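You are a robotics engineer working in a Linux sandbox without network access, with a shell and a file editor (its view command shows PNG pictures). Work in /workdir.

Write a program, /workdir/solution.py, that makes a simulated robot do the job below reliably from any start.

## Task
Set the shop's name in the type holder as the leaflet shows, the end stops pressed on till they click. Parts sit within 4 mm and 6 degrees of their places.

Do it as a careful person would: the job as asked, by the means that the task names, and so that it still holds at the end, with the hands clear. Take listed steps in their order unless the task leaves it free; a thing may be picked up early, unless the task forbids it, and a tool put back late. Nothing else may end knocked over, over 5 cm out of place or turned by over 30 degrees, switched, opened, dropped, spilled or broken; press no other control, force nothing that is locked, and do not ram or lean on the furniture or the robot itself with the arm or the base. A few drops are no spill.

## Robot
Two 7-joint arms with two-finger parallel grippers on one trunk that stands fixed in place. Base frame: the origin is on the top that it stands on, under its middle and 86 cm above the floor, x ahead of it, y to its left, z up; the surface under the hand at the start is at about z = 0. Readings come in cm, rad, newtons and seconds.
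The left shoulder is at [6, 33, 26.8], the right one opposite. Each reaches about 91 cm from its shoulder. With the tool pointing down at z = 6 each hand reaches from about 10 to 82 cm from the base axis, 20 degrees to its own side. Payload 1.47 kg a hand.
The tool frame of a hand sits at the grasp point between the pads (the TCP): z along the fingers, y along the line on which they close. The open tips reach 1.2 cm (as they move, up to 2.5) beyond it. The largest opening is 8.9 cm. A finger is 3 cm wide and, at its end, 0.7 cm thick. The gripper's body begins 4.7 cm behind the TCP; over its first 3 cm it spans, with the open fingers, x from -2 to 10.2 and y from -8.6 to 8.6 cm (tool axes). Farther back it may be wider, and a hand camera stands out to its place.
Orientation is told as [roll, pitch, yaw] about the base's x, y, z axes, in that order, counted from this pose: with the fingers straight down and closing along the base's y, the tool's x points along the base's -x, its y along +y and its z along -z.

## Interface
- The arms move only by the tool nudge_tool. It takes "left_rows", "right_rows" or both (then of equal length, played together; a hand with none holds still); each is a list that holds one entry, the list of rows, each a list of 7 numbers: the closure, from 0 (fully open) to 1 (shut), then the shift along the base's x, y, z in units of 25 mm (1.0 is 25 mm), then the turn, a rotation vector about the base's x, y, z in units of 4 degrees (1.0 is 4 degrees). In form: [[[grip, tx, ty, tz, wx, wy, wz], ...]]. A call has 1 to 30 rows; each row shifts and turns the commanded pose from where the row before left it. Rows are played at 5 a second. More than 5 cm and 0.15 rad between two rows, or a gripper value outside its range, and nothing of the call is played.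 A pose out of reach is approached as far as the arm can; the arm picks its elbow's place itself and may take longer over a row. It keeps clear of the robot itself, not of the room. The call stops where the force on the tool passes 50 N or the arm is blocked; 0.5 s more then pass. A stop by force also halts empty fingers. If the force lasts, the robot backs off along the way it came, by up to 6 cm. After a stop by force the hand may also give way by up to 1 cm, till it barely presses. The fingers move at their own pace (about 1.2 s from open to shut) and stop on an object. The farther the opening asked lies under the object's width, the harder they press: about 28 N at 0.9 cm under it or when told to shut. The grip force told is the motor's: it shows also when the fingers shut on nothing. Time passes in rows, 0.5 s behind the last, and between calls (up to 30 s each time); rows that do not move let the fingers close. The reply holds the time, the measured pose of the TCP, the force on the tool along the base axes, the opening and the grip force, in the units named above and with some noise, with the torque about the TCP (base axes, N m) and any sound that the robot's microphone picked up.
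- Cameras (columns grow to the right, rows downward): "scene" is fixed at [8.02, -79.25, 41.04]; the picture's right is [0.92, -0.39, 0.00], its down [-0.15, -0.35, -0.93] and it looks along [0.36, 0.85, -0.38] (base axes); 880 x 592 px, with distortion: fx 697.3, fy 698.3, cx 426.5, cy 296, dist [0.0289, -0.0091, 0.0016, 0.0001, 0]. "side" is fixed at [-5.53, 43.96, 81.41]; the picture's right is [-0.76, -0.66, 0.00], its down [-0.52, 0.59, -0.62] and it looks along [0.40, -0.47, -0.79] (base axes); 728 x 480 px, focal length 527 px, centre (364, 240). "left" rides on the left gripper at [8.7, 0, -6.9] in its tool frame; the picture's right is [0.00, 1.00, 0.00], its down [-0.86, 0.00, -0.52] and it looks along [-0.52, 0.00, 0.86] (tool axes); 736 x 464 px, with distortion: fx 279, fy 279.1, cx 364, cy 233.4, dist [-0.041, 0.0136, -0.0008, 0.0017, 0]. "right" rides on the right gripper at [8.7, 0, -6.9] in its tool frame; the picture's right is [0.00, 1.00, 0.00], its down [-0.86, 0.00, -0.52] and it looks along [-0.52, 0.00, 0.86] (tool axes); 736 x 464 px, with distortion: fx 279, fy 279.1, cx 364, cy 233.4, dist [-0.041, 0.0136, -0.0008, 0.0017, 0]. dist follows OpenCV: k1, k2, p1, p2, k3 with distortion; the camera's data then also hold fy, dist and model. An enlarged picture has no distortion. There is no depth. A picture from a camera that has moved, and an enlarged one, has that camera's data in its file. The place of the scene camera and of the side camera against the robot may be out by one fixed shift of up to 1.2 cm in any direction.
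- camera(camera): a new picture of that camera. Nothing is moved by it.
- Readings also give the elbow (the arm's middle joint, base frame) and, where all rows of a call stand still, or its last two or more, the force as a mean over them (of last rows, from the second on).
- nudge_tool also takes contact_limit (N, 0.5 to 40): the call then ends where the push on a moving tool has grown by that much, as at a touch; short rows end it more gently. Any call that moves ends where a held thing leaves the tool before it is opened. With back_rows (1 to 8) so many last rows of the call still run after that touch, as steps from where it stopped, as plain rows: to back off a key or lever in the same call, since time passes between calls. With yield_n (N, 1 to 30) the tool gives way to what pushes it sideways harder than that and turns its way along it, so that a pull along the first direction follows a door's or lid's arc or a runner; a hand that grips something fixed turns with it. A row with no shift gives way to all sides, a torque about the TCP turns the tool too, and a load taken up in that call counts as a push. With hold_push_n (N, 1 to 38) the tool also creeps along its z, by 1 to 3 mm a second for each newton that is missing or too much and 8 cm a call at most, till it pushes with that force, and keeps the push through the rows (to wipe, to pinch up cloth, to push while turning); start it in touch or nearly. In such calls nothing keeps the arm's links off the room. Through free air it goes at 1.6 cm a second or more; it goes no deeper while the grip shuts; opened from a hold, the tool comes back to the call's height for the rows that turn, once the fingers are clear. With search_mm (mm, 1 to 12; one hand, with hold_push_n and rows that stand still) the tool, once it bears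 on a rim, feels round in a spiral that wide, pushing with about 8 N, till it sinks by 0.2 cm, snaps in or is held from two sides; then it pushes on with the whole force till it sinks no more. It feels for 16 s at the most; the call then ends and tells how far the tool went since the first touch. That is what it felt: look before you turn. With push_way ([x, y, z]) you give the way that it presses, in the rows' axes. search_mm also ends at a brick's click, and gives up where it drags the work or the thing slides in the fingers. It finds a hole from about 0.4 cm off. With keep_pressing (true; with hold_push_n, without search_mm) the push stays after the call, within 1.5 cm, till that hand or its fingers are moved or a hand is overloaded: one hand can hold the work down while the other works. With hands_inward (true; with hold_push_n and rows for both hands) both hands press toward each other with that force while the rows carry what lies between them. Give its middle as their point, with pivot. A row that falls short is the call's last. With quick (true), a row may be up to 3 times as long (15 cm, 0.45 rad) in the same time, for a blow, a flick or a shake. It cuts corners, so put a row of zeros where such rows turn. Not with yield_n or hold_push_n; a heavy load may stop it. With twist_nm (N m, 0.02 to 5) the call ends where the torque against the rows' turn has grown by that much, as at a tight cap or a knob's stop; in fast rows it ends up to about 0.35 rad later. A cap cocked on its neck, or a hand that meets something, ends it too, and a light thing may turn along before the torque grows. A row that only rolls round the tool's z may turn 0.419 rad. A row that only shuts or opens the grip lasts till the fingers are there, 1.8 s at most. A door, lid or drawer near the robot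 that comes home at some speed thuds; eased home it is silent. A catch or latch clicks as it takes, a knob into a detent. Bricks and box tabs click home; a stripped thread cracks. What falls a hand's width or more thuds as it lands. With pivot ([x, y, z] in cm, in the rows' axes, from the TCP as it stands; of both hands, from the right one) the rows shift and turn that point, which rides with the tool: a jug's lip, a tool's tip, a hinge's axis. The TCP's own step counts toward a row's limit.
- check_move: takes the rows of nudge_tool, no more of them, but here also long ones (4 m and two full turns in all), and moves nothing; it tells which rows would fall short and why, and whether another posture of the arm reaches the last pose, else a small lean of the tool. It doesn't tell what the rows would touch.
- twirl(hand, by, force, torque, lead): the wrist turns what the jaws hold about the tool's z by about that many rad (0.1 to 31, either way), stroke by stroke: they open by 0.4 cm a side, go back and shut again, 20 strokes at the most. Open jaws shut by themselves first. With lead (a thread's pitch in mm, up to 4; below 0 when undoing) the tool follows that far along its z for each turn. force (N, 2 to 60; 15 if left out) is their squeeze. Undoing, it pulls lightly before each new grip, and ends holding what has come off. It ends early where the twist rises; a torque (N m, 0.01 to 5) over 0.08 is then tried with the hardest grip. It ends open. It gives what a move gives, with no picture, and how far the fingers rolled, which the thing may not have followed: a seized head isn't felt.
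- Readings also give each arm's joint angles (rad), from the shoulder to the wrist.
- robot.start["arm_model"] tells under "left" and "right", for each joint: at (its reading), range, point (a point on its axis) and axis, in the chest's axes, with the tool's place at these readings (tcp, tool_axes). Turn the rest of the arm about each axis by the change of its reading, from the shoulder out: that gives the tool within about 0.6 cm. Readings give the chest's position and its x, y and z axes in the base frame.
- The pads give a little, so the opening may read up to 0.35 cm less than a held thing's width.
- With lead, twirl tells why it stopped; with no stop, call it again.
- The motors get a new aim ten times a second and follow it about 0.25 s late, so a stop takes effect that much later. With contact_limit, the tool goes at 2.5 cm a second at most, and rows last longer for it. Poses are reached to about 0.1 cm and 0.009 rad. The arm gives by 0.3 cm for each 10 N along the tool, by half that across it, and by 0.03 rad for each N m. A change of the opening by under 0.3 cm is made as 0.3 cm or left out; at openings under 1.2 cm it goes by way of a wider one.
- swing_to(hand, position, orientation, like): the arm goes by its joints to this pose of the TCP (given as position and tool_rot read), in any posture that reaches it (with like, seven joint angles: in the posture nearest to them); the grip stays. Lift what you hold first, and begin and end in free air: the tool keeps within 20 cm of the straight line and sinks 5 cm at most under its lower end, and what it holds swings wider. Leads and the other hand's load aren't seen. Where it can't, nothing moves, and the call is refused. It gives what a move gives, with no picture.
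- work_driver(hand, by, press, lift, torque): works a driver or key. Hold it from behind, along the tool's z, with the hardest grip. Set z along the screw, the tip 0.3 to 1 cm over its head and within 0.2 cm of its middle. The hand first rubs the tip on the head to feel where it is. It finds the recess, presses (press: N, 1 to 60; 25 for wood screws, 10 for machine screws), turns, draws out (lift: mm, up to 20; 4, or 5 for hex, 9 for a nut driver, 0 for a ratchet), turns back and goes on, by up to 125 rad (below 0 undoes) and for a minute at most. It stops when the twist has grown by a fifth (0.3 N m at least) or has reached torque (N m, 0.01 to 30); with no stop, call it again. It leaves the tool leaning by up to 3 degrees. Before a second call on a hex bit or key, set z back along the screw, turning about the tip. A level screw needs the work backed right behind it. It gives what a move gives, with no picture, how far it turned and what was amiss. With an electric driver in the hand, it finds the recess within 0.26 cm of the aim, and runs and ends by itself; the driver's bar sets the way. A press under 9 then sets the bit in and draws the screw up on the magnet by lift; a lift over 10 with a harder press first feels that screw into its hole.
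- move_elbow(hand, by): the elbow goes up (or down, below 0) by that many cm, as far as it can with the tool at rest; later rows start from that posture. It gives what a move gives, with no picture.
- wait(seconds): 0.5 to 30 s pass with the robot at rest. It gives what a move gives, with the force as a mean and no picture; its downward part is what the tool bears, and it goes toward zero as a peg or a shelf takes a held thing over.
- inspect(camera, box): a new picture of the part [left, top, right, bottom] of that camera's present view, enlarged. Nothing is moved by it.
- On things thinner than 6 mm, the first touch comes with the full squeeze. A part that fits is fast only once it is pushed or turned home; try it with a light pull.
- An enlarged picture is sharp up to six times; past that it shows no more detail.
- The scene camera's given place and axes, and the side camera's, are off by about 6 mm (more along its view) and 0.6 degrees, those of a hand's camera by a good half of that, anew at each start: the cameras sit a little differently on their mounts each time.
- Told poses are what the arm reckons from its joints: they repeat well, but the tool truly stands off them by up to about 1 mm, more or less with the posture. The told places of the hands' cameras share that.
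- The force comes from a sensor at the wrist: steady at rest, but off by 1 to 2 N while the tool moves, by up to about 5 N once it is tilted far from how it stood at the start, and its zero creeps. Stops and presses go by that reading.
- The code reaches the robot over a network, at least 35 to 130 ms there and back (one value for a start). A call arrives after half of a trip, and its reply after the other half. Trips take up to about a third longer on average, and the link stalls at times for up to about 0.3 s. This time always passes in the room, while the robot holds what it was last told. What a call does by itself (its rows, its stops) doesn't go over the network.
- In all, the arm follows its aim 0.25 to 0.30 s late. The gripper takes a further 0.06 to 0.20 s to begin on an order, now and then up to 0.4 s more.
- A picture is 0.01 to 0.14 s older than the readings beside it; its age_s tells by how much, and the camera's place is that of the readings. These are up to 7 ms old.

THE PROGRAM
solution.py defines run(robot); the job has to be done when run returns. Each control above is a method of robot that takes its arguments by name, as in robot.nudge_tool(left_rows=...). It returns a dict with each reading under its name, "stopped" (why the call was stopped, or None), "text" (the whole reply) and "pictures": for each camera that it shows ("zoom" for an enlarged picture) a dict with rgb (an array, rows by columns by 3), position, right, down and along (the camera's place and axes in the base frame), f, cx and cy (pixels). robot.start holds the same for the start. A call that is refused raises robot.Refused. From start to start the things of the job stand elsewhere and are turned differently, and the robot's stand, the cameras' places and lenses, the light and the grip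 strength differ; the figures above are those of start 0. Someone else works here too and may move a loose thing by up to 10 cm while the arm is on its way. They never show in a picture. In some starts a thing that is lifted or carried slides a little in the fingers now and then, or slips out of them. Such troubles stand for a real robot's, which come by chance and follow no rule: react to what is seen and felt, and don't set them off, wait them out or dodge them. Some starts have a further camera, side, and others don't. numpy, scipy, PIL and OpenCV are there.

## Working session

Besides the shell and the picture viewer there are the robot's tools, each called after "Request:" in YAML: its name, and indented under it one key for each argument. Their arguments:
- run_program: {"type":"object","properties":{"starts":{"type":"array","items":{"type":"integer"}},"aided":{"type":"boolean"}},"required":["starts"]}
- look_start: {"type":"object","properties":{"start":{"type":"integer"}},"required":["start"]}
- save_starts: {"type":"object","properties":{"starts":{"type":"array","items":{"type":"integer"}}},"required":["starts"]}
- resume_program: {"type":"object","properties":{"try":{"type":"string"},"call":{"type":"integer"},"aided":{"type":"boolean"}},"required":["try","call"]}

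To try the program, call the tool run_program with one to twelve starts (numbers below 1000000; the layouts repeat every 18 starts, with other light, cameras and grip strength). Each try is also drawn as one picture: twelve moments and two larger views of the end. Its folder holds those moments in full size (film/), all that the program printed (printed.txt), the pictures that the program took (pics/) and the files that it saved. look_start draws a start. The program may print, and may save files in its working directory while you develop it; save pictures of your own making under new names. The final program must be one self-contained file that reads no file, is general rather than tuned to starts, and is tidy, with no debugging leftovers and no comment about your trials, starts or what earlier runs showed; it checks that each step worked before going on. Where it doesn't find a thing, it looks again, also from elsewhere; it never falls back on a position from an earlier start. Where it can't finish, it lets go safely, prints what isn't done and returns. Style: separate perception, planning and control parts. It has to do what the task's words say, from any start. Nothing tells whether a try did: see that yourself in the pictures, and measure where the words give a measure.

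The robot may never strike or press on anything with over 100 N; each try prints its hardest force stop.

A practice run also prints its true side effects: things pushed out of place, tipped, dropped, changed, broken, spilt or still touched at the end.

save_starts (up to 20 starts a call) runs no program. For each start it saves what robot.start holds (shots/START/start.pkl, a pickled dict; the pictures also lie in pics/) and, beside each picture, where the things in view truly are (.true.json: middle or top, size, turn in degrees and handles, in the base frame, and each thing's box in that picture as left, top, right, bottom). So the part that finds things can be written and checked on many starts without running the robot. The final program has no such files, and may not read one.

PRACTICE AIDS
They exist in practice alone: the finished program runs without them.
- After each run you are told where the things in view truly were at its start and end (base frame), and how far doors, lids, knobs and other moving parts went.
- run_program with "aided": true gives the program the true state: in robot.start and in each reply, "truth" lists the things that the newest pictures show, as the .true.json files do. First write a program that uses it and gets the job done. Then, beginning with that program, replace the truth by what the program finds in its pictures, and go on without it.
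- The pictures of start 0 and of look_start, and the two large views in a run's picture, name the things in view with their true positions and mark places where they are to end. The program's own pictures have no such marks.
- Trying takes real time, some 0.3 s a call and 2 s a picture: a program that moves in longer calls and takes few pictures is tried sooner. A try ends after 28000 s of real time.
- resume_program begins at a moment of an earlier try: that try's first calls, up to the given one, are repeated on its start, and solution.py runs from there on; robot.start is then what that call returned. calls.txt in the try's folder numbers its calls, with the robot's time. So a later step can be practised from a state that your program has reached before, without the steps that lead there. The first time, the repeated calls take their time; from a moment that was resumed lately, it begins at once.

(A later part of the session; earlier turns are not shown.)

```bash
cd /workdir && cat tab.py && python3 tab.py | head -330 | cut -c1-200; cat exp/mont.py; cat show.sh
```

```text
import json,glob,pickle
for s in range(18):
    th={}
    for f in sorted(glob.glob(f'shots/{s}/pics/*.true.json')):
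        for t in json.load(open(f))['things']:
            th[(t['name'],tuple(t['centre']))]=t
    d=pickle.load(open(f'shots/{s}/start.pkl','rb'))
    print('== start',s,list(d['pictures']),d['left_position'],d['right_position'],d['chest position'], d['pictures']['scene']['position'], d['pictures']['left']['f'], d['pictures']['right']['f'],d['pictures']['left']['rgb'].shape)
    for k in sorted(th):
        t=th[k]; print('   %-16s'%t['name'],t['centre'],t['size'],'yaw',t['yaw'],'tilt',t['tilt'],t['foot_top_z'],{a:b for a,b in t.items() if a not in('name','centre','size','yaw','tilt','foot_top_z','box')} or '')
== start 0 ['scene', 'right', 'left', 'side'] [46.17, 26.78, 25.61] [42.77, -17.69, 25.14] [-0.0, 0.01, 26.8] [  8.02 -79.25  41.04] 279.0 279.0 (464, 736, 3)
   diamond type     [36.6, 32.0, 1.2] [1.2, 2.1, 2.3] yaw -170.0 tilt 0 [0.0, 2.3] 
   diamond type     [37.4, -28.4, 1.5] [1.2, 2.1, 2.3] yaw 128.0 tilt 28 [0.0, 3.0] 
   end stop         [27.1, 33.6, 2.0] [2.0, 2.1, 2.0] yaw -50.0 tilt 0 [1.0, 3.0] 
   end stop         [34.5, -23.1, 1.4] [2.0, 2.1, 2.0] yaw -74.0 tilt 27 [0.0, 2.7] 
   leaflet          [62.3, -6.1, 13.3] [42.0, 19.3, 26.5] yaw -83.0 tilt 0 [0.0, 26.5] 
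   letter a type    [31.6, -35.4, 2.3] [2.0, 2.1, 2.3] yaw 30.0 tilt 11 [1.0, 3.7] 
   letter e type    [21.7, 27.9, 0.8] [1.6, 2.1, 2.3] yaw -129.0 tilt 90 [0.0, 1.6] 
   letter l type    [24.4, -35.2, 1.2] [1.4, 2.1, 2.3] yaw -145.0 tilt 0 [0.0, 2.3] 
   letter n type    [32.4, -29.1, 2.2] [1.8, 2.1, 2.3] yaw -61.0 tilt 0 [1.0, 3.3] 
   letter o type    [21.0, 34.0, 1.0] [2.0, 2.1, 2.3] yaw -49.0 tilt 90 [0.0, 2.0] 
   letter r type    [21.5, 16.4, 1.1] [1.7, 2.1, 2.3] yaw 95.0 tilt 90 [0.0, 2.1] 
   letter r type    [31.2, -16.2, 0.9] [1.7, 2.1, 2.3] yaw -139.0 tilt 90 [0.0, 1.7] 
   letter t type    [32.7, 27.5, 2.2] [1.6, 2.1, 2.3] yaw -86.0 tilt 0 [1.0, 3.3] 
   letter v type    [31.3, 21.9, 2.3] [1.8, 2.1, 2.3] yaw -18.0 tilt 9 [1.0, 3.7] 
   type holder      [28.7, -2.6, 1.7] [23.6, 6.2, 3.3] yaw -48.0 tilt 0 [0.0, 3.3] 
   type tray        [30.0, 24.6, 0.7] [22.6, 12.2, 1.3] yaw -87.0 tilt 0 [0.0, 1.3] 
== start 1 ['scene', 'right', 'left', 'side'] [40.14, 23.08, 29.62] [47.69, -12.98, 26.86] [0.01, 0.0, 26.79] [51.95 80.69 44.64] 279.0 279.0 (464, 736, 3)
   diamond type     [29.4, -38.9, 1.2] [1.2, 2.1, 2.3] yaw -2.0 tilt 0 [0.0, 2.3] 
   diamond type     [37.5, 40.0, 1.1] [1.2, 2.1, 2.3] yaw 114.0 tilt 90 [0.0, 2.1] 
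   end stop         [33.3, -18.9, 2.0] [2.0, 2.1, 2.0] yaw -84.0 tilt 0 [1.0, 3.0] 
   end stop         [35.9, 19.5, 2.0] [2.0, 2.1, 2.0] yaw -101.0 tilt 0 [1.0, 3.0] 
   leaflet          [63.3, -7.4, 13.3] [42.0, 19.3, 26.5] yaw -91.0 tilt 0 [0.0, 26.5] 
   letter a type    [32.8, -11.9, 1.0] [2.0, 2.1, 2.3] yaw -120.0 tilt 90 [0.0, 2.1] 
   letter e type    [27.8, 35.3, 2.2] [1.6, 2.1, 2.3] yaw -120.0 tilt 0 [1.0, 3.3] 
   letter l type    [22.7, -18.8, 1.2] [1.4, 2.1, 2.3] yaw -100.0 tilt 0 [0.0, 2.3] 
   letter n type    [32.8, -28.9, 2.2] [1.8, 2.1, 2.3] yaw -90.0 tilt 0 [1.0, 3.3] 
   letter o type    [27.9, 30.0, 2.2] [2.0, 2.1, 2.3] yaw -78.0 tilt 0 [1.0, 3.3] 
   letter r type    [21.5, -22.1, 0.9] [1.7, 2.1, 2.3] yaw 130.0 tilt 90 [0.0, 1.7] 
   letter r type    [21.7, 34.0, 0.9] [1.7, 2.1, 2.3] yaw 49.0 tilt 90 [0.0, 1.7] 
   letter t type    [33.4, 31.1, 2.2] [1.6, 2.1, 2.3] yaw -78.0 tilt 0 [1.0, 3.3] 
   letter v type    [24.0, 25.2, 1.5] [1.8, 2.1, 2.3] yaw 72.0 tilt 31 [0.0, 3.0] 
   type holder      [30.3, -2.5, 1.7] [23.6, 6.2, 3.3] yaw 20.0 tilt 0 [0.0, 3.3] 
   type tray        [31.2, 27.9, 0.7] [22.6, 12.2, 1.3] yaw -78.0 tilt 0 [0.0, 1.3] 
== start 2 ['scene', 'right', 'left', 'side'] [36.36, 14.48, 32.35] [36.47, -14.08, 33.66] [0.0, -0.02, 26.81] [ 33.42 -88.06  36.35] 279.0 279.0 (464, 736, 3)
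   diamond type     [12.7, 23.5, 1.2] [1.2, 2.1, 2.3] yaw -180.0 tilt 0 [0.0, 2.3] 
   diamond type     [26.8, -37.9, 1.2] [1.2, 2.1, 2.3] yaw 13.0 tilt 0 [0.0, 2.3] 
   end stop         [12.8, -22.8, 1.0] [2.0, 2.1, 2.0] yaw 173.0 tilt 0 [0.0, 2.0] 
   end stop         [28.2, 18.7, 1.0] [2.0, 2.1, 2.0] yaw -100.0 tilt 90 [0.0, 2.0] 
   leaflet          [53.2, 7.6, 13.3] [42.0, 19.3, 26.5] yaw -89.0 tilt 0 [0.0, 26.5] 
   letter a type    [28.7, -29.2, 1.1] [2.0, 2.1, 2.3] yaw 82.0 tilt 90 [0.0, 2.1] 
   letter e type    [17.7, 13.3, 2.2] [1.6, 2.1, 2.3] yaw 1.0 tilt 0 [1.0, 3.3] 
   letter l type    [11.1, -41.7, 0.7] [1.4, 2.1, 2.3] yaw 10.0 tilt 90 [0.0, 1.4] 
   letter n type    [22.7, -32.9, 2.2] [1.8, 2.1, 2.3] yaw -95.0 tilt 0 [1.0, 3.3] 
   letter o type    [14.7, 7.2, 1.1] [2.0, 2.1, 2.3] yaw -2.0 tilt 90 [0.0, 2.1] 
   letter r type    [14.5, -37.3, 2.4] [1.7, 2.1, 2.3] yaw 139.0 tilt 12 [1.0, 3.8] 
   letter r type    [21.4, 30.1, 2.2] [1.7, 2.1, 2.3] yaw -165.0 tilt 0 [1.0, 3.3] 
   letter t type    [22.8, 23.9, 2.2] [1.6, 2.1, 2.3] yaw -90.0 tilt 0 [1.0, 3.3] 
   letter v type    [21.9, 13.9, 2.2] [1.8, 2.1, 2.3] yaw 38.0 tilt 0 [1.0, 3.3] 
   type holder      [18.8, -5.1, 1.7] [23.6, 6.2, 3.3] yaw 46.0 tilt 0 [0.0, 3.3] 
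   type tray        [20.0, 21.2, 0.7] [22.6, 12.2, 1.3] yaw -90.0 tilt 0 [0.0, 1.3] 
== start 3 ['scene', 'right', 'left', 'side'] [38.92, 4.2, 32.78] [50.55, -43.0, 30.43] [-0.0, -0.0, 26.81] [ 17.94 -94.98  31.34] 279.0 279.0 (464, 736, 3)
   diamond type     [23.4, -32.6, 2.3] [1.2, 2.1, 2.3] yaw 59.0 tilt 10 [1.0, 3.6] 
   diamond type     [32.3, 10.7, 1.2] [1.2, 2.1, 2.3] yaw -147.0 tilt 0 [0.0, 2.3] 
   end stop         [32.0, -28.0, 2.2] [2.0, 2.1, 2.0] yaw -8.0 tilt 8 [1.0, 3.3] 
   end stop         [32.4, 30.2, 1.4] [2.0, 2.1, 2.0] yaw 84.0 tilt 29 [0.0, 2.8] 
   leaflet          [59.6, 4.4, 13.3] [42.0, 19.3, 26.5] yaw -79.0 tilt 0 [0.0, 26.5] 
   letter a type    [19.3, -39.8, 1.0] [2.0, 2.1, 2.3] yaw 31.0 tilt 90 [0.0, 2.1] 
   letter e type    [27.5, 12.4, 2.2] [1.6, 2.1, 2.3] yaw -135.0 tilt 0 [1.0, 3.3] 
   letter l type    [20.2, -20.7, 1.2] [1.4, 2.1, 2.3] yaw -167.0 tilt 0 [0.0, 2.3] 
   letter n type    [30.5, -33.6, 2.2] [1.8, 2.1, 2.3] yaw -89.0 tilt 0 [1.0, 3.3] 
   letter o type    [17.4, 32.2, 1.5] [2.0, 2.1, 2.3] yaw 108.0 tilt 29 [0.0, 3.0] 
   letter r type    [19.9, 13.3, 2.4] [1.7, 2.1, 2.3] yaw -23.0 tilt 15 [1.0, 3.8] 
   letter r type    [27.2, -38.1, 2.4] [1.7, 2.1, 2.3] yaw 49.0 tilt 11 [1.0, 3.8] 
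   letter t type    [27.8, 23.9, 2.2] [1.6, 2.1, 2.3] yaw -90.0 tilt 0 [1.0, 3.3] 
   letter v type    [17.0, 25.3, 0.9] [1.8, 2.1, 2.3] yaw -62.0 tilt 90 [0.0, 1.9] 
   type holder      [27.6, -11.2, 1.7] [23.6, 6.2, 3.3] yaw -170.0 tilt 0 [0.0, 3.3] 
   type tray        [25.0, 21.2, 0.7] [22.6, 12.2, 1.3] yaw -90.0 tilt 0 [0.0, 1.3] 
== start 4 ['scene', 'right', 'left', 'side'] [41.72, 20.13, 28.33] [35.84, -15.79, 35.09] [0.0, 0.01, 26.81] [69.94 61.   39.17] 279.0 279.0 (464, 736, 3)
   diamond type     [11.2, 18.5, 1.1] [1.2, 2.1, 2.3] yaw 107.0 tilt 90 [0.0, 2.1] 
   diamond type     [22.0, -39.6, 0.6] [1.2, 2.1, 2.3] yaw 132.0 tilt 90 [0.0, 1.3] 
   end stop         [12.4, -26.1, 1.4] [2.0, 2.1, 2.0] yaw 150.0 tilt 33 [0.0, 2.8] 
   end stop         [21.2, 16.7, 2.2] [2.0, 2.1, 2.0] yaw -112.0 tilt 9 [1.0, 3.4] 
   leaflet          [56.8, -2.8, 13.3] [42.0, 19.3, 26.5] yaw -93.0 tilt 0 [0.0, 26.5] 
   letter a type    [28.6, -13.6, 1.0] [2.0, 2.1, 2.3] yaw 45.0 tilt 90 [0.0, 2.1] 
   letter e type    [12.9, 22.7, 1.2] [1.6, 2.1, 2.3] yaw -161.0 tilt 0 [0.0, 2.3] 
   letter l type    [28.5, -27.2, 0.7] [1.4, 2.1, 2.3] yaw -173.0 tilt 90 [0.0, 1.4] 
   letter n type    [22.8, -28.9, 2.2] [1.8, 2.1, 2.3] yaw -90.0 tilt 0 [1.0, 3.3] 
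   letter o type    [29.3, 28.8, 1.0] [2.0, 2.1, 2.3] yaw 22.0 tilt 90 [0.0, 2.0] 
   letter r type    [13.4, -12.0, 1.1] [1.7, 2.1, 2.3] yaw 14.0 tilt 90 [0.0, 2.1] 
   letter r type    [28.7, 16.3, 1.1] [1.7, 2.1, 2.3] yaw 97.0 tilt 90 [0.0, 2.1] 
   letter t type    [23.1, 27.2, 2.2] [1.6, 2.1, 2.3] yaw -89.0 tilt 0 [1.0, 3.3] 
   letter v type    [22.1, 33.6, 2.2] [1.8, 2.1, 2.3] yaw -82.0 tilt 0 [1.0, 3.3] 
   type holder      [24.8, 4.1, 1.7] [23.6, 6.2, 3.3] yaw 9.0 tilt 0 [0.0, 3.3] 
   type tray        [20.3, 24.5, 0.7] [22.6, 12.2, 1.3] yaw -89.0 tilt 0 [0.0, 1.3] 
== start 5 ['scene', 'right', 'left', 'side'] [42.56, 18.07, 26.11] [43.68, -15.29, 28.31] [-0.01, 0.0, 26.79] [68.58 72.23 46.36] 279.0 279.0 (464, 736, 3)
   diamond type     [29.7, -38.0, 2.2] [1.2, 2.1, 2.3] yaw -18.0 tilt 0 [1.0, 3.3] 
   diamond type     [31.3, 9.7, 0.6] [1.2, 2.1, 2.3] yaw 145.0 tilt 90 [0.0, 1.3] 
   end stop         [16.9, -24.4, 1.0] [2.0, 2.1, 2.0] yaw 167.0 tilt 0 [0.0, 2.0] 
   end stop         [21.4, 15.7, 2.0] [2.0, 2.1, 2.0] yaw -97.0 tilt 0 [1.0, 3.0] 
   leaflet          [58.6, -8.2, 13.3] [42.0, 19.3, 26.5] yaw -97.0 tilt 0 [0.0, 26.5] 
   letter a type    [32.6, -22.6, 1.6] [2.0, 2.1, 2.3] yaw 43.0 tilt 22 [0.0, 3.2] 
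   letter e type    [18.1, 32.7, 0.8] [1.6, 2.1, 2.3] yaw -164.0 tilt 90 [0.0, 1.6] 
   letter l type    [24.2, -36.2, 2.3] [1.4, 2.1, 2.3] yaw 130.0 tilt 9 [1.0, 3.7] 
   letter n type    [28.0, -31.4, 2.2] [1.8, 2.1, 2.3] yaw -89.0 tilt 0 [1.0, 3.3] 
   letter o type    [32.7, 17.2, 1.0] [2.0, 2.1, 2.3] yaw -30.0 tilt 90 [0.0, 2.0] 
   letter r type    [19.7, -37.8, 2.4] [1.7, 2.1, 2.3] yaw -61.0 tilt 0 [1.3, 3.6] 
   letter r type    [24.7, 27.3, 2.3] [1.7, 2.1, 2.3] yaw -170.0 tilt 10 [1.0, 3.7] 
   letter t type    [28.3, 25.7, 2.2] [1.6, 2.1, 2.3] yaw -97.0 tilt 0 [1.0, 3.3] 
   letter v type    [16.0, 16.0, 0.9] [1.8, 2.1, 2.3] yaw -111.0 tilt 90 [0.0, 1.9] 
   type holder      [23.3, -5.5, 1.7] [23.6, 6.2, 3.3] yaw -15.0 tilt 0 [0.0, 3.3] 
   type tray        [25.2, 23.3, 0.7] [22.6, 12.2, 1.3] yaw -98.0 tilt 0 [0.0, 1.3] 
== start 6 ['scene', 'right', 'left', 'side'] [44.23, 13.58, 27.73] [43.19, -31.43, 25.25] [-0.01, -0.0, 26.8] [ 25.52 -88.56  36.94] 279.0 279.0 (464, 736, 3)
   diamond type     [15.3, -37.3, 0.6] [1.2, 2.1, 2.3] yaw 95.0 tilt 90 [0.0, 1.3] 
   diamond type     [32.5, 29.8, 1.2] [1.2, 2.1, 2.3] yaw -2.0 tilt 0 [0.0, 2.3] 
   end stop         [17.7, -19.4, 1.0] [2.0, 2.1, 2.0] yaw 50.0 tilt 90 [0.0, 2.0] 
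   end stop         [20.5, 22.9, 2.0] [2.0, 2.1, 2.0] yaw 172.0 tilt 0 [1.0, 3.0] 
   leaflet          [56.5, -7.7, 13.3] [42.0, 19.3, 26.5] yaw -91.0 tilt 0 [0.0, 26.5] 
   letter a type    [27.1, -21.3, 2.3] [2.0, 2.1, 2.3] yaw -63.0 tilt 7 [1.0, 3.7] 
   letter e type    [23.5, 18.4, 2.2] [1.6, 2.1, 2.3] yaw 16.0 tilt 0 [1.0, 3.3] 
   letter l type    [33.4, -27.8, 1.1] [1.4, 2.1, 2.3] yaw 61.0 tilt 90 [0.0, 2.1] 
   letter n type    [27.1, -33.2, 2.2] [1.8, 2.1, 2.3] yaw -97.0 tilt 0 [1.0, 3.3] 
   letter o type    [27.0, 22.6, 2.2] [2.0, 2.1, 2.3] yaw 7.0 tilt 0 [1.0, 3.3] 
   letter r type    [20.2, 14.0, 1.2] [1.7, 2.1, 2.3] yaw -90.0 tilt 0 [0.0, 2.3] 
   letter r type    [34.0, -21.6, 0.9] [1.7, 2.1, 2.3] yaw 45.0 tilt 90 [0.0, 1.7] 
   letter t type    [27.2, 29.3, 2.2] [1.6, 2.1, 2.3] yaw -88.0 tilt 0 [1.0, 3.3] 
   letter v type    [15.9, 33.5, 0.9] [1.8, 2.1, 2.3] yaw 2.0 tilt 90 [0.0, 1.9] 
   type board       [24.7, -30.2, 0.7] [22.6, 12.2, 1.3] yaw -97.0 tilt 0 [0.0, 1.3] 
   type holder      [28.7, -5.6, 1.7] [23.6, 6.2, 3.3] yaw 21.0 tilt 0 [0.0, 3.3] 
== start 7 ['scene', 'right', 'left', 'side'] [46.05, 4.44, 24.79] [39.72, -29.1, 28.11] [0.0, -0.0, 26.8] [ -1.22 -91.89  36.66] 279.0 279.0 (464, 736, 3)
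   diamond type     [35.2, -31.2, 2.4] [1.2, 2.1, 2.3] yaw 137.0 tilt 12 [1.0, 3.8] 
   diamond type     [35.6, 14.2, 1.2] [1.2, 2.1, 2.3] yaw 156.0 tilt 0 [0.0, 2.3] 
   end stop         [23.1, 16.0, 2.2] [2.0, 2.1, 2.0] yaw 54.0 tilt 10 [1.0, 3.5] 
   end stop         [31.0, -32.0, 2.2] [2.0, 2.1, 2.0] yaw -6.0 tilt 11 [1.0, 3.4] 
   letter a type    [23.1, -40.9, 1.1] [2.0, 2.1, 2.3] yaw -97.0 tilt 90 [0.0, 2.1] 
   letter e type    [29.3, 17.3, 2.3] [1.6, 2.1, 2.3] yaw -108.0 tilt 10 [1.0, 3.6] 
   letter l type    [32.4, -48.0, 2.4] [1.4, 2.1, 2.3] yaw -48.0 tilt 0 [1.3, 3.6] 
   letter n type    [34.3, -41.5, 2.2] [1.8, 2.1, 2.3] yaw -83.0 tilt 0 [1.0, 3.3] 
   letter o type    [32.7, 1.4, 2.2] [2.0, 2.1, 2.3] yaw -175.0 tilt 0 [1.0, 3.3] 
   letter r type    [21.2, 0.8, 1.1] [1.7, 2.1, 2.3] yaw 71.0 tilt 90 [0.0, 2.1] 
   letter r type    [36.1, -45.8, 2.2] [1.7, 2.1, 2.3] yaw 164.0 tilt 0 [1.0, 3.3] 
   letter t type    [31.4, 12.4, 2.2] [1.6, 2.1, 2.3] yaw -84.0 tilt 0 [1.0, 3.3] 
   letter v type    [38.3, 5.7, 0.9] [1.8, 2.1, 2.3] yaw -179.0 tilt 90 [0.0, 1.9] 
   type board       [31.2, -39.2, 0.7] [22.6, 12.2, 1.3] yaw -83.0 tilt 0 [0.0, 1.3] 
   type holder      [33.7, -17.3, 1.7] [23.6, 6.2, 3.3] yaw -172.0 tilt 0 [0.0, 3.3] 
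   type tray        [28.9, 9.4, 0.7] [22.6, 12.2, 1.3] yaw -84.0 tilt 0 [0.0, 1.3] 
== start 8 ['scene', 'right', 'left', 'side'] [33.37, 32.03, 34.97] [49.17, -8.57, 31.31] [-0.0, 0.01, 26.8] [19.21 86.42 35.96] 279.0 279.0 (464, 736, 3)
   diamond type     [17.0, 37.8, 1.1] [1.2, 2.1, 2.3] yaw -101.0 tilt 90 [0.0, 2.1] 
   diamond type     [19.2, -10.0, 1.5] [1.2, 2.1, 2.3] yaw -19.0 tilt 28 [0.0, 3.0] 
   end stop         [23.9, -30.5, 2.0] [2.0, 2.1, 2.0] yaw -50.0 tilt 0 [1.0, 3.0] 
   end stop         [33.7, 31.7, 1.0] [2.0, 2.1, 2.0] yaw 121.0 tilt 90 [0.0, 2.0] 
   leaflet          [62.4, 12.4, 13.3] [42.0, 19.3, 26.5] yaw -98.0 tilt 0 [0.0, 26.5] 
   letter a type    [25.7, -19.4, 2.4] [2.0, 2.1, 2.3] yaw 40.0 tilt 10 [1.0, 3.8] 
   letter e type    [18.1, 20.5, 0.8] [1.6, 2.1, 2.3] yaw -123.0 tilt 90 [0.0, 1.6] 
   letter l type    [29.4, -14.0, 2.2] [1.4, 2.1, 2.3] yaw -176.0 tilt 0 [1.0, 3.3] 
   letter n type    [28.2, -24.9, 2.2] [1.8, 2.1, 2.3] yaw -87.0 tilt 0 [1.0, 3.3] 
   letter o type    [20.8, 30.0, 2.3] [2.0, 2.1, 2.3] yaw -88.0 tilt 11 [1.0, 3.7] 
   letter r type    [16.8, -26.0, 0.9] [1.7, 2.1, 2.3] yaw -158.0 tilt 90 [0.0, 1.7] 
   letter r type    [30.0, 25.4, 2.3] [1.7, 2.1, 2.3] yaw 21.0 tilt 9 [1.0, 3.6] 
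   letter t type    [28.3, 31.4, 2.2] [1.6, 2.1, 2.3] yaw -90.0 tilt 0 [1.0, 3.3] 
   letter v type    [24.3, 20.6, 2.3] [1.8, 2.1, 2.3] yaw 138.0 tilt 7 [1.0, 3.7] 
   type holder      [22.5, 0.7, 1.7] [23.6, 6.2, 3.3] yaw -163.0 tilt 0 [0.0, 3.3] 
   type tray        [25.5, 28.6, 0.7] [22.6, 12.2, 1.3] yaw -90.0 tilt 0 [0.0, 1.3] 
== start 9 ['scene', 'right', 'left', 'side'] [41.3, 20.87, 28.29] [44.72, -11.63, 28.77] [-0.0, 0.01, 26.81] [83.97 68.56 44.83] 279.0 279.0 (464, 736, 3)
   diamond type     [21.8, -28.5, 0.6] [1.2, 2.1, 2.3] yaw -169.0 tilt 90 [0.0, 1.3] 
   diamond type     [33.5, 44.8, 0.6] [1.2, 2.1, 2.3] yaw 88.0 tilt 90 [0.0, 1.3] 
   end stop         [23.2, -24.1, 1.4] [2.0, 2.1, 2.0] yaw -132.0 tilt 21 [0.0, 2.9] 
   end stop         [33.2, 38.7, 2.0] [2.0, 2.1, 2.0] yaw -5.0 tilt 0 [1.0, 3.0] 
   leaflet          [64.5, 3.3, 13.3] [42.0, 19.3, 26.5] yaw -89.0 tilt 0 [0.0, 26.5] 
   letter a type    [38.9, -34.1, 1.0] [2.0, 2.1, 2.3] yaw 143.0 tilt 90 [0.0, 2.1] 
   letter e type    [37.4, 21.2, 1.2] [1.6, 2.1, 2.3] yaw -21.0 tilt 0 [0.0, 2.3] 
   letter l type    [30.5, -13.2, 2.3] [1.4, 2.1, 2.3] yaw -156.0 tilt 18 [1.0, 3.6] 
   letter n type    [33.4, -24.8, 2.2] [1.8, 2.1, 2.3] yaw -95.0 tilt 0 [1.0, 3.3] 
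   letter o type    [27.1, 40.1, 2.2] [2.0, 2.1, 2.3] yaw -172.0 tilt 0 [1.0, 3.3] 
   letter r type    [32.5, 23.9, 2.2] [1.7, 2.1, 2.3] yaw 39.0 tilt 0 [1.0, 3.3] 
   letter r type    [33.0, -30.1, 2.2] [1.7, 2.1, 2.3] yaw -95.0 tilt 0 [1.0, 3.3] 
   letter t type    [32.8, 33.9, 2.2] [1.6, 2.1, 2.3] yaw -90.0 tilt 0 [1.0, 3.3] 
   letter v type    [21.0, 35.7, 0.9] [1.8, 2.1, 2.3] yaw -32.0 tilt 90 [0.0, 1.9] 
   type holder      [33.2, 4.8, 1.7] [23.6, 6.2, 3.3] yaw 127.0 tilt 0 [0.0, 3.3] 
   type tray        [30.0, 31.2, 0.7] [22.6, 12.2, 1.3] yaw -90.0 tilt 0 [0.0, 1.3] 
== start 10 ['scene', 'right', 'left', 'side'] [40.0, 23.2, 29.94] [37.48, -11.46, 29.8] [0.01, -0.0, 26.8] [ 17.65 -85.66  30.84] 279.0 279.0 (464, 736, 3)
   diamond type     [16.3, 19.9, 1.1] [1.2, 2.1, 2.3] yaw 63.0 tilt 90 [0.0, 2.1] 
   diamond type     [18.7, -27.8, 1.2] [1.2, 2.1, 2.3] yaw 16.0 tilt 0 [0.0, 2.3] 
   end stop         [19.1, -32.8, 1.0] [2.0, 2.1, 2.0] yaw -129.0 tilt 90 [0.0, 2.0] 
   end stop         [22.0, 33.5, 1.4] [2.0, 2.1, 2.0] yaw -8.0 tilt 31 [0.0, 2.7] 
   leaflet          [60.4, -1.4, 13.3] [42.0, 19.3, 26.5] yaw -86.0 tilt 0 [0.0, 26.5] 
   letter a type    [27.0, -20.7, 2.2] [2.0, 2.1, 2.3] yaw -126.0 tilt 0 [1.0, 3.3] 
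   letter e type    [32.0, 26.3, 2.3] [1.6, 2.1, 2.3] yaw -82.0 tilt 9 [1.0, 3.6] 
   letter l type    [26.7, -38.9, 2.2] [1.4, 2.1, 2.3] yaw 140.0 tilt 0 [1.0, 3.3] 
   letter n type    [30.6, -31.0, 2.2] [1.8, 2.1, 2.3] yaw -68.0 tilt 0 [1.0, 3.3] 
   letter o type    [21.2, 12.5, 2.3] [2.0, 2.1, 2.3] yaw -135.0 tilt 9 [1.0, 3.6] 
   letter r type    [32.9, 16.0, 0.9] [1.7, 2.1, 2.3] yaw -129.0 tilt 90 [0.0, 1.7] 
   letter r type    [34.1, -24.9, 0.9] [1.7, 2.1, 2.3] yaw 25.0 tilt 90 [0.0, 1.7] 
   letter t type    [28.9, 22.0, 2.2] [1.6, 2.1, 2.3] yaw -109.0 tilt 0 [1.0, 3.3] 
   letter v type    [18.3, 27.7, 1.1] [1.8, 2.1, 2.3] yaw 83.0 tilt 90 [0.0, 2.1] 
   type holder      [29.1, -4.0, 1.7] [23.6, 6.2, 3.3] yaw 30.0 tilt 0 [0.0, 3.3] 
   type tray        [25.4, 20.4, 0.7] [22.6, 12.2, 1.3] yaw -109.0 tilt 0 [0.0, 1.3] 
== start 11 ['scene', 'right', 'left', 'side'] [39.11, 24.78, 30.35] [38.74, -5.49, 29.57] [-0.01, -0.01, 26.78] [  2.6  -80.71  36.95] 279.0 279.0 (464, 736, 3)
   diamond type     [25.6, 25.7, 1.6] [1.2, 2.1, 2.3] yaw 171.0 tilt 90 [1.0, 2.3] 
   diamond type     [37.0, -17.7, 1.2] [1.2, 2.1, 2.3] yaw -10.0 tilt 0 [0.0, 2.3] 
   end stop         [22.4, -29.5, 1.4] [2.0, 2.1, 2.0] yaw -54.0 tilt 30 [0.0, 2.8] 
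   end stop         [34.4, 36.2, 2.2] [2.0, 2.1, 2.0] yaw -23.0 tilt 9 [1.0, 3.4] 
   leaflet          [67.9, 1.1, 13.3] [42.0, 19.3, 26.5] yaw -90.0 tilt 0 [0.0, 26.5] 
   letter a type    [28.1, -34.1, 2.2] [2.0, 2.1, 2.3] yaw 77.0 tilt 0 [1.0, 3.3] 
   letter e type    [31.1, 19.1, 2.2] [1.6, 2.1, 2.3] yaw -36.0 tilt 0 [1.0, 3.3] 
   letter l type    [34.4, -24.2, 2.3] [1.4, 2.1, 2.3] yaw 130.0 tilt 8 [1.0, 3.6] 
   letter n type    [32.8, -28.9, 2.2] [1.8, 2.1, 2.3] yaw -90.0 tilt 0 [1.0, 3.3] 
   letter o type    [27.8, 35.0, 2.2] [2.0, 2.1, 2.3] yaw 7.0 tilt 0 [1.0, 3.3] 
   letter r type    [29.9, 24.2, 2.3] [1.7, 2.1, 2.3] yaw -177.0 tilt 13 [1.0, 3.6] 
   letter r type    [37.2, -38.5, 1.2] [1.7, 2.1, 2.3] yaw 64.0 tilt 0 [0.0, 2.3] 
   letter t type    [32.1, 30.4, 2.2] [1.6, 2.1, 2.3] yaw -94.0 tilt 0 [1.0, 3.3] 
   letter v type    [36.2, 21.7, 1.6] [1.8, 2.1, 2.3] yaw -137.0 tilt 22 [0.0, 3.2] 
   type holder      [26.8, 1.1, 1.7] [23.6, 6.2, 3.3] yaw -59.0 tilt 0 [0.0, 3.3] 
   type tray        [29.1, 27.9, 0.7] [22.6, 12.2, 1.3] yaw -94.0 tilt 0 [0.0, 1.3] 
== start 12 ['scene', 'right', 'left', 'side'] [46.26, -1.33, 34.46] [36.61, -51.68, 35.39] [0.0, 0.01, 26.79] [68.81 60.3  39.88] 279.0 279.0 (464, 736, 3)
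   diamond type     [17.6, -48.0, 1.2] [1.2, 2.1, 2.3] yaw 0.0 tilt 0 [0.0, 2.3] 
   diamond type     [26.8, 25.8, 2.2] [1.2, 2.1, 2.3] yaw -83.0 tilt 0 [1.0, 3.3] 
   end stop         [25.5, -24.7, 2.1] [2.0, 2.1, 2.0] yaw -134.0 tilt 8 [1.0, 3.3] 
   end stop         [33.6, 26.4, 1.0] [2.0, 2.1, 2.0] yaw -69.0 tilt 0 [0.0, 2.0] 
   leaflet          [59.3, -13.1, 13.3] [42.0, 19.3, 26.5] yaw -97.0 tilt 0 [0.0, 26.5] 
   letter a type    [25.8, -34.9, 2.2] [2.0, 2.1, 2.3] yaw -161.0 tilt 0 [1.0, 3.3] 
   letter e type    [28.9, 11.2, 2.2] [1.6, 2.1, 2.3] yaw 110.0 tilt 0 [1.0, 3.3] 
   letter l type    [26.6, -40.2, 2.2] [1.4, 2.1, 2.3] yaw -6.0 tilt 0 [1.0, 3.3] 
   letter n type    [29.8, -33.6, 2.2] [1.8, 2.1, 2.3] yaw -71.0 tilt 0 [1.0, 3.3] 
   letter o type    [17.3, 17.2, 1.1] [2.0, 2.1, 2.3] yaw -42.0 tilt 90 [0.0, 2.1] 
   letter r type    [20.0, -24.3, 2.2] [1.7, 2.1, 2.3] yaw 89.0 tilt 0 [1.0, 3.3] 
   letter r type    [23.1, 4.0, 1.2] [1.7, 2.1, 2.3] yaw 115.0 tilt 0 [0.0, 2.3] 
   letter t type    [27.8, 21.0, 2.2] [1.6, 2.1, 2.3] yaw -75.0 tilt 0 [1.0, 3.3] 
   letter v type    [18.5, 13.8, 0.9] [1.8, 2.1, 2.3] yaw 62.0 tilt 90 [0.0, 1.9] 
   type board       [26.3, -31.9, 0.7] [22.6, 12.2, 1.3] yaw -71.0 tilt 0 [0.0, 1.3] 
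   type holder      [23.5, -13.6, 1.7] [23.6, 6.2, 3.3] yaw -3.0 tilt 0 [0.0, 3.3] 
== start 13 ['scene', 'right', 'left', 'side'] [42.45, 18.44, 31.0] [40.25, -22.87, 27.52] [-0.0, -0.0, 26.81] [28.46 74.79 46.14] 279.0 279.0 (464, 736, 3)
   diamond type     [33.2, 7.8, 0.6] [1.2, 2.1, 2.3] yaw 91.0 tilt 90 [0.0, 1.3] 
   diamond type     [34.6, -28.9, 2.4] [1.2, 2.1, 2.3] yaw 95.0 tilt 13 [1.0, 3.8] 
   end stop         [30.0, -27.0, 2.2] [2.0, 2.1, 2.0] yaw 53.0 tilt 8 [1.0, 3.4] 
   end stop         [37.4, 15.2, 1.0] [2.0, 2.1, 2.0] yaw 1.0 tilt 0 [0.0, 2.0] 
   leaflet          [62.7, -15.8, 13.3] [42.0, 19.3, 26.5] yaw -90.0 tilt 0 [0.0, 26.5] 
   letter a type    [37.2, -23.9, 1.1] [2.0, 2.1, 2.3] yaw -91.0 tilt 90 [0.0, 2.1] 
   letter e type    [29.2, 13.3, 2.4] [1.6, 2.1, 2.3] yaw 117.0 tilt 10 [1.0, 3.7] 
   letter l type    [32.2, -40.8, 2.4] [1.4, 2.1, 2.3] yaw 102.0 tilt 16 [1.0, 3.8] 
   letter n type    [34.4, -36.2, 2.2] [1.8, 2.1, 2.3] yaw -75.0 tilt 0 [1.0, 3.3] 
   letter o type    [38.2, 29.9, 1.1] [2.0, 2.1, 2.3] yaw 105.0 tilt 90 [0.0, 2.1] 
   letter r type    [21.5, 23.4, 0.9] [1.7, 2.1, 2.3] yaw -39.0 tilt 90 [0.0, 1.7] 
   letter r type    [28.7, -43.0, 2.3] [1.7, 2.1, 2.3] yaw 145.0 tilt 8 [1.0, 3.7] 
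   letter t type    [32.8, 23.9, 2.2] [1.6, 2.1, 2.3] yaw -90.0 tilt 0 [1.0, 3.3] 
   letter v type    [25.6, 14.2, 2.3] [1.8, 2.1, 2.3] yaw -76.0 tilt 10 [1.0, 3.7] 
   type board       [31.0, -34.3, 0.7] [22.6, 12.2, 1.3] yaw -75.0 tilt 0 [0.0, 1.3] 
   type holder      [35.0, -5.6, 1.7] [23.6, 6.2, 3.3] yaw 106.0 tilt 0 [0.0, 3.3] 
== start 14 ['scene', 'right', 'left', 'side'] [39.32, 24.31, 28.41] [43.73, -15.12, 25.33] [-0.02, 0.01, 26.81] [ 22.43 -81.7   52.99] 279.0 279.0 (464, 736, 3)
   diamond type     [24.0, -33.4, 2.2] [1.2, 2.1, 2.3] yaw -83.0 tilt 0 [1.0, 3.3] 
   diamond type     [26.9, 27.6, 1.8] [1.2, 2.1, 2.3] yaw -90.0 tilt 87 [1.0, 2.6] 
   end stop         [23.9, -22.2, 2.0] [2.0, 2.1, 2.0] yaw 22.0 tilt 0 [1.0, 3.0] 
   end stop         [33.5, 23.6, 2.0] [2.0, 2.1, 2.0] yaw -117.0 tilt 0 [1.0, 3.0] 
   leaflet          [63.6, 0.5, 13.3] [42.0, 19.3, 26.5] yaw -84.0 tilt 0 [0.0, 26.5] 
   letter a type    [31.7, -20.2, 2.3] [2.0, 2.1, 2.3] yaw 38.0 tilt 9 [1.0, 3.6] 
   letter e type    [38.5, 29.6, 0.8] [1.6, 2.1, 2.3] yaw 139.0 tilt 90 [0.0, 1.6] 
   letter l type    [28.9, -25.2, 2.2] [1.4, 2.1, 2.3] yaw 92.0 tilt 0 [1.0, 3.3] 
   letter n type    [26.0, -29.1, 2.2] [1.8, 2.1, 2.3] yaw -115.0 tilt 0 [1.0, 3.3] 
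   letter o type    [31.8, 40.5, 1.0] [2.0, 2.1, 2.3] yaw -106.0 tilt 90 [0.0, 2.0] 
   letter r type    [23.6, 12.4, 0.9] [1.7, 2.1, 2.3] yaw -129.0 tilt 90 [0.0, 1.7] 
   letter r type    [28.4, -34.2, 1.2] [1.7, 2.1, 2.3] yaw -22.0 tilt 0 [0.0, 2.3] 
   letter t type    [32.8, 28.9, 2.2] [1.6, 2.1, 2.3] yaw -90.0 tilt 0 [1.0, 3.3] 
   letter v type    [33.2, 18.0, 2.2] [1.8, 2.1, 2.3] yaw -10.0 tilt 0 [1.0, 3.3] 
   type holder      [30.6, 2.8, 1.7] [23.6, 6.2, 3.3] yaw -150.0 tilt 0 [0.0, 3.3] 
   type tray        [30.0, 26.2, 0.7] [22.6, 12.2, 1.3] yaw -90.0 tilt 0 [0.0, 1.3] 
== start 15 ['scene', 'right', 'left', 'side'] [41.98, 19.49, 31.19] [36.76, -13.56, 34.47] [-0.0, -0.0, 26.81] [20.31 79.07 34.5 ] 279.0 279.0 (464, 736, 3)
   diamond type     [27.4, 19.5, 2.2] [1.2, 2.1, 2.3] yaw 123.0 tilt 0 [1.0, 3.3] 
   diamond type     [31.0, -38.3, 2.4] [1.2, 2.1, 2.3] yaw -157.0 tilt 0 [1.3, 3.6] 
   end stop         [17.4, 20.3, 1.4] [2.0, 2.1, 2.0] yaw -124.0 tilt 22 [0.0, 2.9] 
   end stop         [26.0, -25.5, 2.2] [2.0, 2.1, 2.0] yaw 45.0 tilt 10 [1.0, 3.5] 
   leaflet          [57.3, -0.9, 13.3] [42.0, 19.3, 26.5] yaw -97.0 tilt 0 [0.0, 26.5] 
   letter a type    [26.0, -36.2, 2.4] [2.0, 2.1, 2.3] yaw 100.0 tilt 12 [1.0, 3.8] 
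   letter e type    [21.0, 24.1, 2.2] [1.6, 2.1, 2.3] yaw -174.0 tilt 0 [1.0, 3.3] 
   letter l type    [20.3, -16.0, 1.2] [1.4, 2.1, 2.3] yaw 0.0 tilt 0 [0.0, 2.3] 
   letter n type    [28.8, -31.6, 2.2] [1.8, 2.1, 2.3] yaw -96.0 tilt 0 [1.0, 3.3] 
   letter o type    [33.5, 29.8, 1.0] [2.0, 2.1, 2.3] yaw 180.0 tilt 90 [0.0, 2.0] 
   letter r type    [18.2, -32.4, 1.5] [1.7, 2.1, 2.3] yaw 108.0 tilt 30 [0.0, 3.0] 
   letter r type    [32.2, 17.7, 1.2] [1.7, 2.1, 2.3] yaw 165.0 tilt 0 [0.0, 2.3] 
   letter t type    [27.8, 28.9, 2.2] [1.6, 2.1, 2.3] yaw -90.0 tilt 0 [1.0, 3.3] 
   letter v type    [27.2, 24.3, 2.2] [1.8, 2.1, 2.3] yaw 46.0 tilt 0 [1.0, 3.3] 
   type holder      [21.8, 0.7, 1.7] [23.6, 6.2, 3.3] yaw 118.0 tilt 0 [0.0, 3.3] 
   type tray        [25.0, 26.2, 0.7] [22.6, 12.2, 1.3] yaw -90.0 tilt 0 [0.0, 1.3] 
== start 16 ['scene', 'right', 'left', 'side'] [44.4, 27.82, 25.57] [44.46, -12.97, 27.13] [-0.0, -0.0, 26.8] [ 19.64 -80.68  43.52] 279.0 279.0 (464, 736, 3)
   diamond type     [23.3, -29.0, 0.6] [1.2, 2.1, 2.3] yaw -168.0 tilt 90 [0.0, 1.3] 
   diamond type     [23.8, 38.6, 1.2] [1.2, 2.1, 2.3] yaw -53.0 tilt 0 [0.0, 2.3] 
   end stop         [21.7, 24.7, 1.0] [2.0, 2.1, 2.0] yaw 177.0 tilt 90 [0.0, 2.0] 
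   end stop         [28.1, -33.1, 2.0] [2.0, 2.1, 2.0] yaw 68.0 tilt 0 [1.0, 3.0] 
   leaflet          [63.8, 1.3, 13.3] [42.0, 19.3, 26.5] yaw -87.0 tilt 0 [0.0, 26.5] 
   letter a type    [36.9, -35.7, 2.4] [2.0, 2.1, 2.3] yaw 167.0 tilt 0 [1.3, 3.6] 
   letter e type    [36.9, 27.6, 1.2] [1.6, 2.1, 2.3] yaw -2.0 tilt 0 [0.0, 2.3] 
   letter l type    [23.5, -17.9, 0.7] [1.4, 2.1, 2.3] yaw -34.0 tilt 90 [0.0, 1.4] 
   letter n type    [34.2, -28.9, 2.2] [1.8, 2.1, 2.3] yaw -91.0 tilt 0 [1.0, 3.3] 
   letter o type    [30.7, 17.5, 2.2] [2.0, 2.1, 2.3] yaw 76.0 tilt 0 [1.0, 3.3] 
   letter r type    [22.4, 13.6, 0.9] [1.7, 2.1, 2.3] yaw -18.0 tilt 90 [0.0, 1.7] 
   letter r type    [33.4, -18.4, 2.2] [1.7, 2.1, 2.3] yaw 37.0 tilt 0 [1.0, 3.3] 
   letter t type    [32.7, 29.0, 2.2] [1.6, 2.1, 2.3] yaw -94.0 tilt 0 [1.0, 3.3] 
   letter v type    [32.4, 34.1, 2.2] [1.8, 2.1, 2.3] yaw -6.0 tilt 0 [1.0, 3.3] 
   type holder      [34.2, -1.1, 1.7] [23.6, 6.2, 3.3] yaw 100.0 tilt 0 [0.0, 3.3] 
   type tray        [29.8, 26.5, 0.7] [22.6, 12.2, 1.3] yaw -94.0 tilt 0 [0.0, 1.3] 
== start 17 ['scene', 'right', 'left', 'side'] [43.46, 23.04, 32.94] [38.27, -8.13, 34.89] [-0.01, 0.02, 26.8] [ 25.31 -87.08  34.37] 279.0 279.0 (464, 736, 3)
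   diamond type     [21.7, -28.9, 1.2] [1.2, 2.1, 2.3] yaw 74.0 tilt 0 [0.0, 2.3] 
   diamond type     [37.5, 36.7, 1.2] [1.2, 2.1, 2.3] yaw 8.0 tilt 0 [0.0, 2.3] 
   end stop         [23.1, 34.7, 1.4] [2.0, 2.1, 2.0] yaw 106.0 tilt 28 [0.0, 2.8] 
   end stop         [30.3, -18.6, 2.0] [2.0, 2.1, 2.0] yaw 1.0 tilt 0 [1.0, 3.0] 
   leaflet          [64.6, -6.4, 13.3] [42.0, 19.3, 26.5] yaw -82.0 tilt 0 [0.0, 26.5] 
   letter a type    [38.1, -27.2, 1.0] [2.0, 2.1, 2.3] yaw -157.0 tilt 90 [0.0, 2.1] 
   letter e type    [33.4, 34.5, 2.2] [1.6, 2.1, 2.3] yaw -85.0 tilt 0 [1.0, 3.3] 
   letter l type    [22.3, -39.5, 0.7] [1.4, 2.1, 2.3] yaw -56.0 tilt 90 [0.0, 1.4] 
   letter n type    [32.0, -28.9, 2.2] [1.8, 2.1, 2.3] yaw -89.0 tilt 0 [1.0, 3.3] 
   letter o type    [28.8, 34.9, 2.2] [2.0, 2.1, 2.3] yaw -172.0 tilt 0 [1.0, 3.3] 
   letter r type    [25.6, -17.2, 2.2] [1.7, 2.1, 2.3] yaw 8.0 tilt 0 [1.0, 3.3] 
   letter r type    [36.4, 23.1, 2.4] [1.7, 2.1, 2.3] yaw 152.0 tilt 11 [1.0, 3.8] 
   letter t type    [33.9, 29.2, 2.2] [1.6, 2.1, 2.3] yaw -85.0 tilt 0 [1.0, 3.3] 
   letter v type    [22.5, 23.6, 0.9] [1.8, 2.1, 2.3] yaw -158.0 tilt 90 [0.0, 1.9] 
   type holder      [31.0, 0.0, 1.7] [23.6, 6.2, 3.3] yaw -90.0 tilt 0 [0.0, 3.3] 
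   type tray        [31.3, 26.2, 0.7] [22.6, 12.2, 1.3] yaw -85.0 tilt 0 [0.0, 1.3] 
import sys,pickle,cv2,numpy as np
def mont(ims,cols,scale=1.0,out='v/a.png'):
    h=max(i.shape[0] for i in ims); w=max(i.shape[1] for i in ims)
    ims=[cv2.copyMakeBorder(i,0,h-i.shape[0],0,w-i.shape[1],cv2.BORDER_CONSTANT) for i in ims]
    while len(ims)%cols: ims.append(np.zeros_like(ims[0]))
    m=np.vstack([np.hstack(ims[i:i+cols]) for i in range(0,len(ims),cols)])
    if scale!=1: m=cv2.resize(m,None,fx=scale,fy=scale,interpolation=cv2.INTER_AREA if scale<1 else cv2.INTER_CUBIC)
    cv2.imwrite(out,m)
if __name__=='__main__':
    L=pickle.load(open(sys.argv[1],'rb'))
    idx=eval(sys.argv[2]); print([(i,L[i]['tag']) for i in idx])
    mont([np.ascontiguousarray(L[i]['rgb'][:,:,::-1]) for i in idx],int(sys.argv[3]),float(sys.argv[4]) if len(sys.argv)>4 else 1.0, sys.argv[5] if len(sys.argv)>5 else 'v/a.png')
grep -vE '^(move|swing)|TEXT \[\]' $1/out.txt | sed -E "s/ None \{\}//; s/right \[.*F \[/F [/; s/ q \[.*STOP//; s/  +/ /g" | cut -c1-${2:-400}
```

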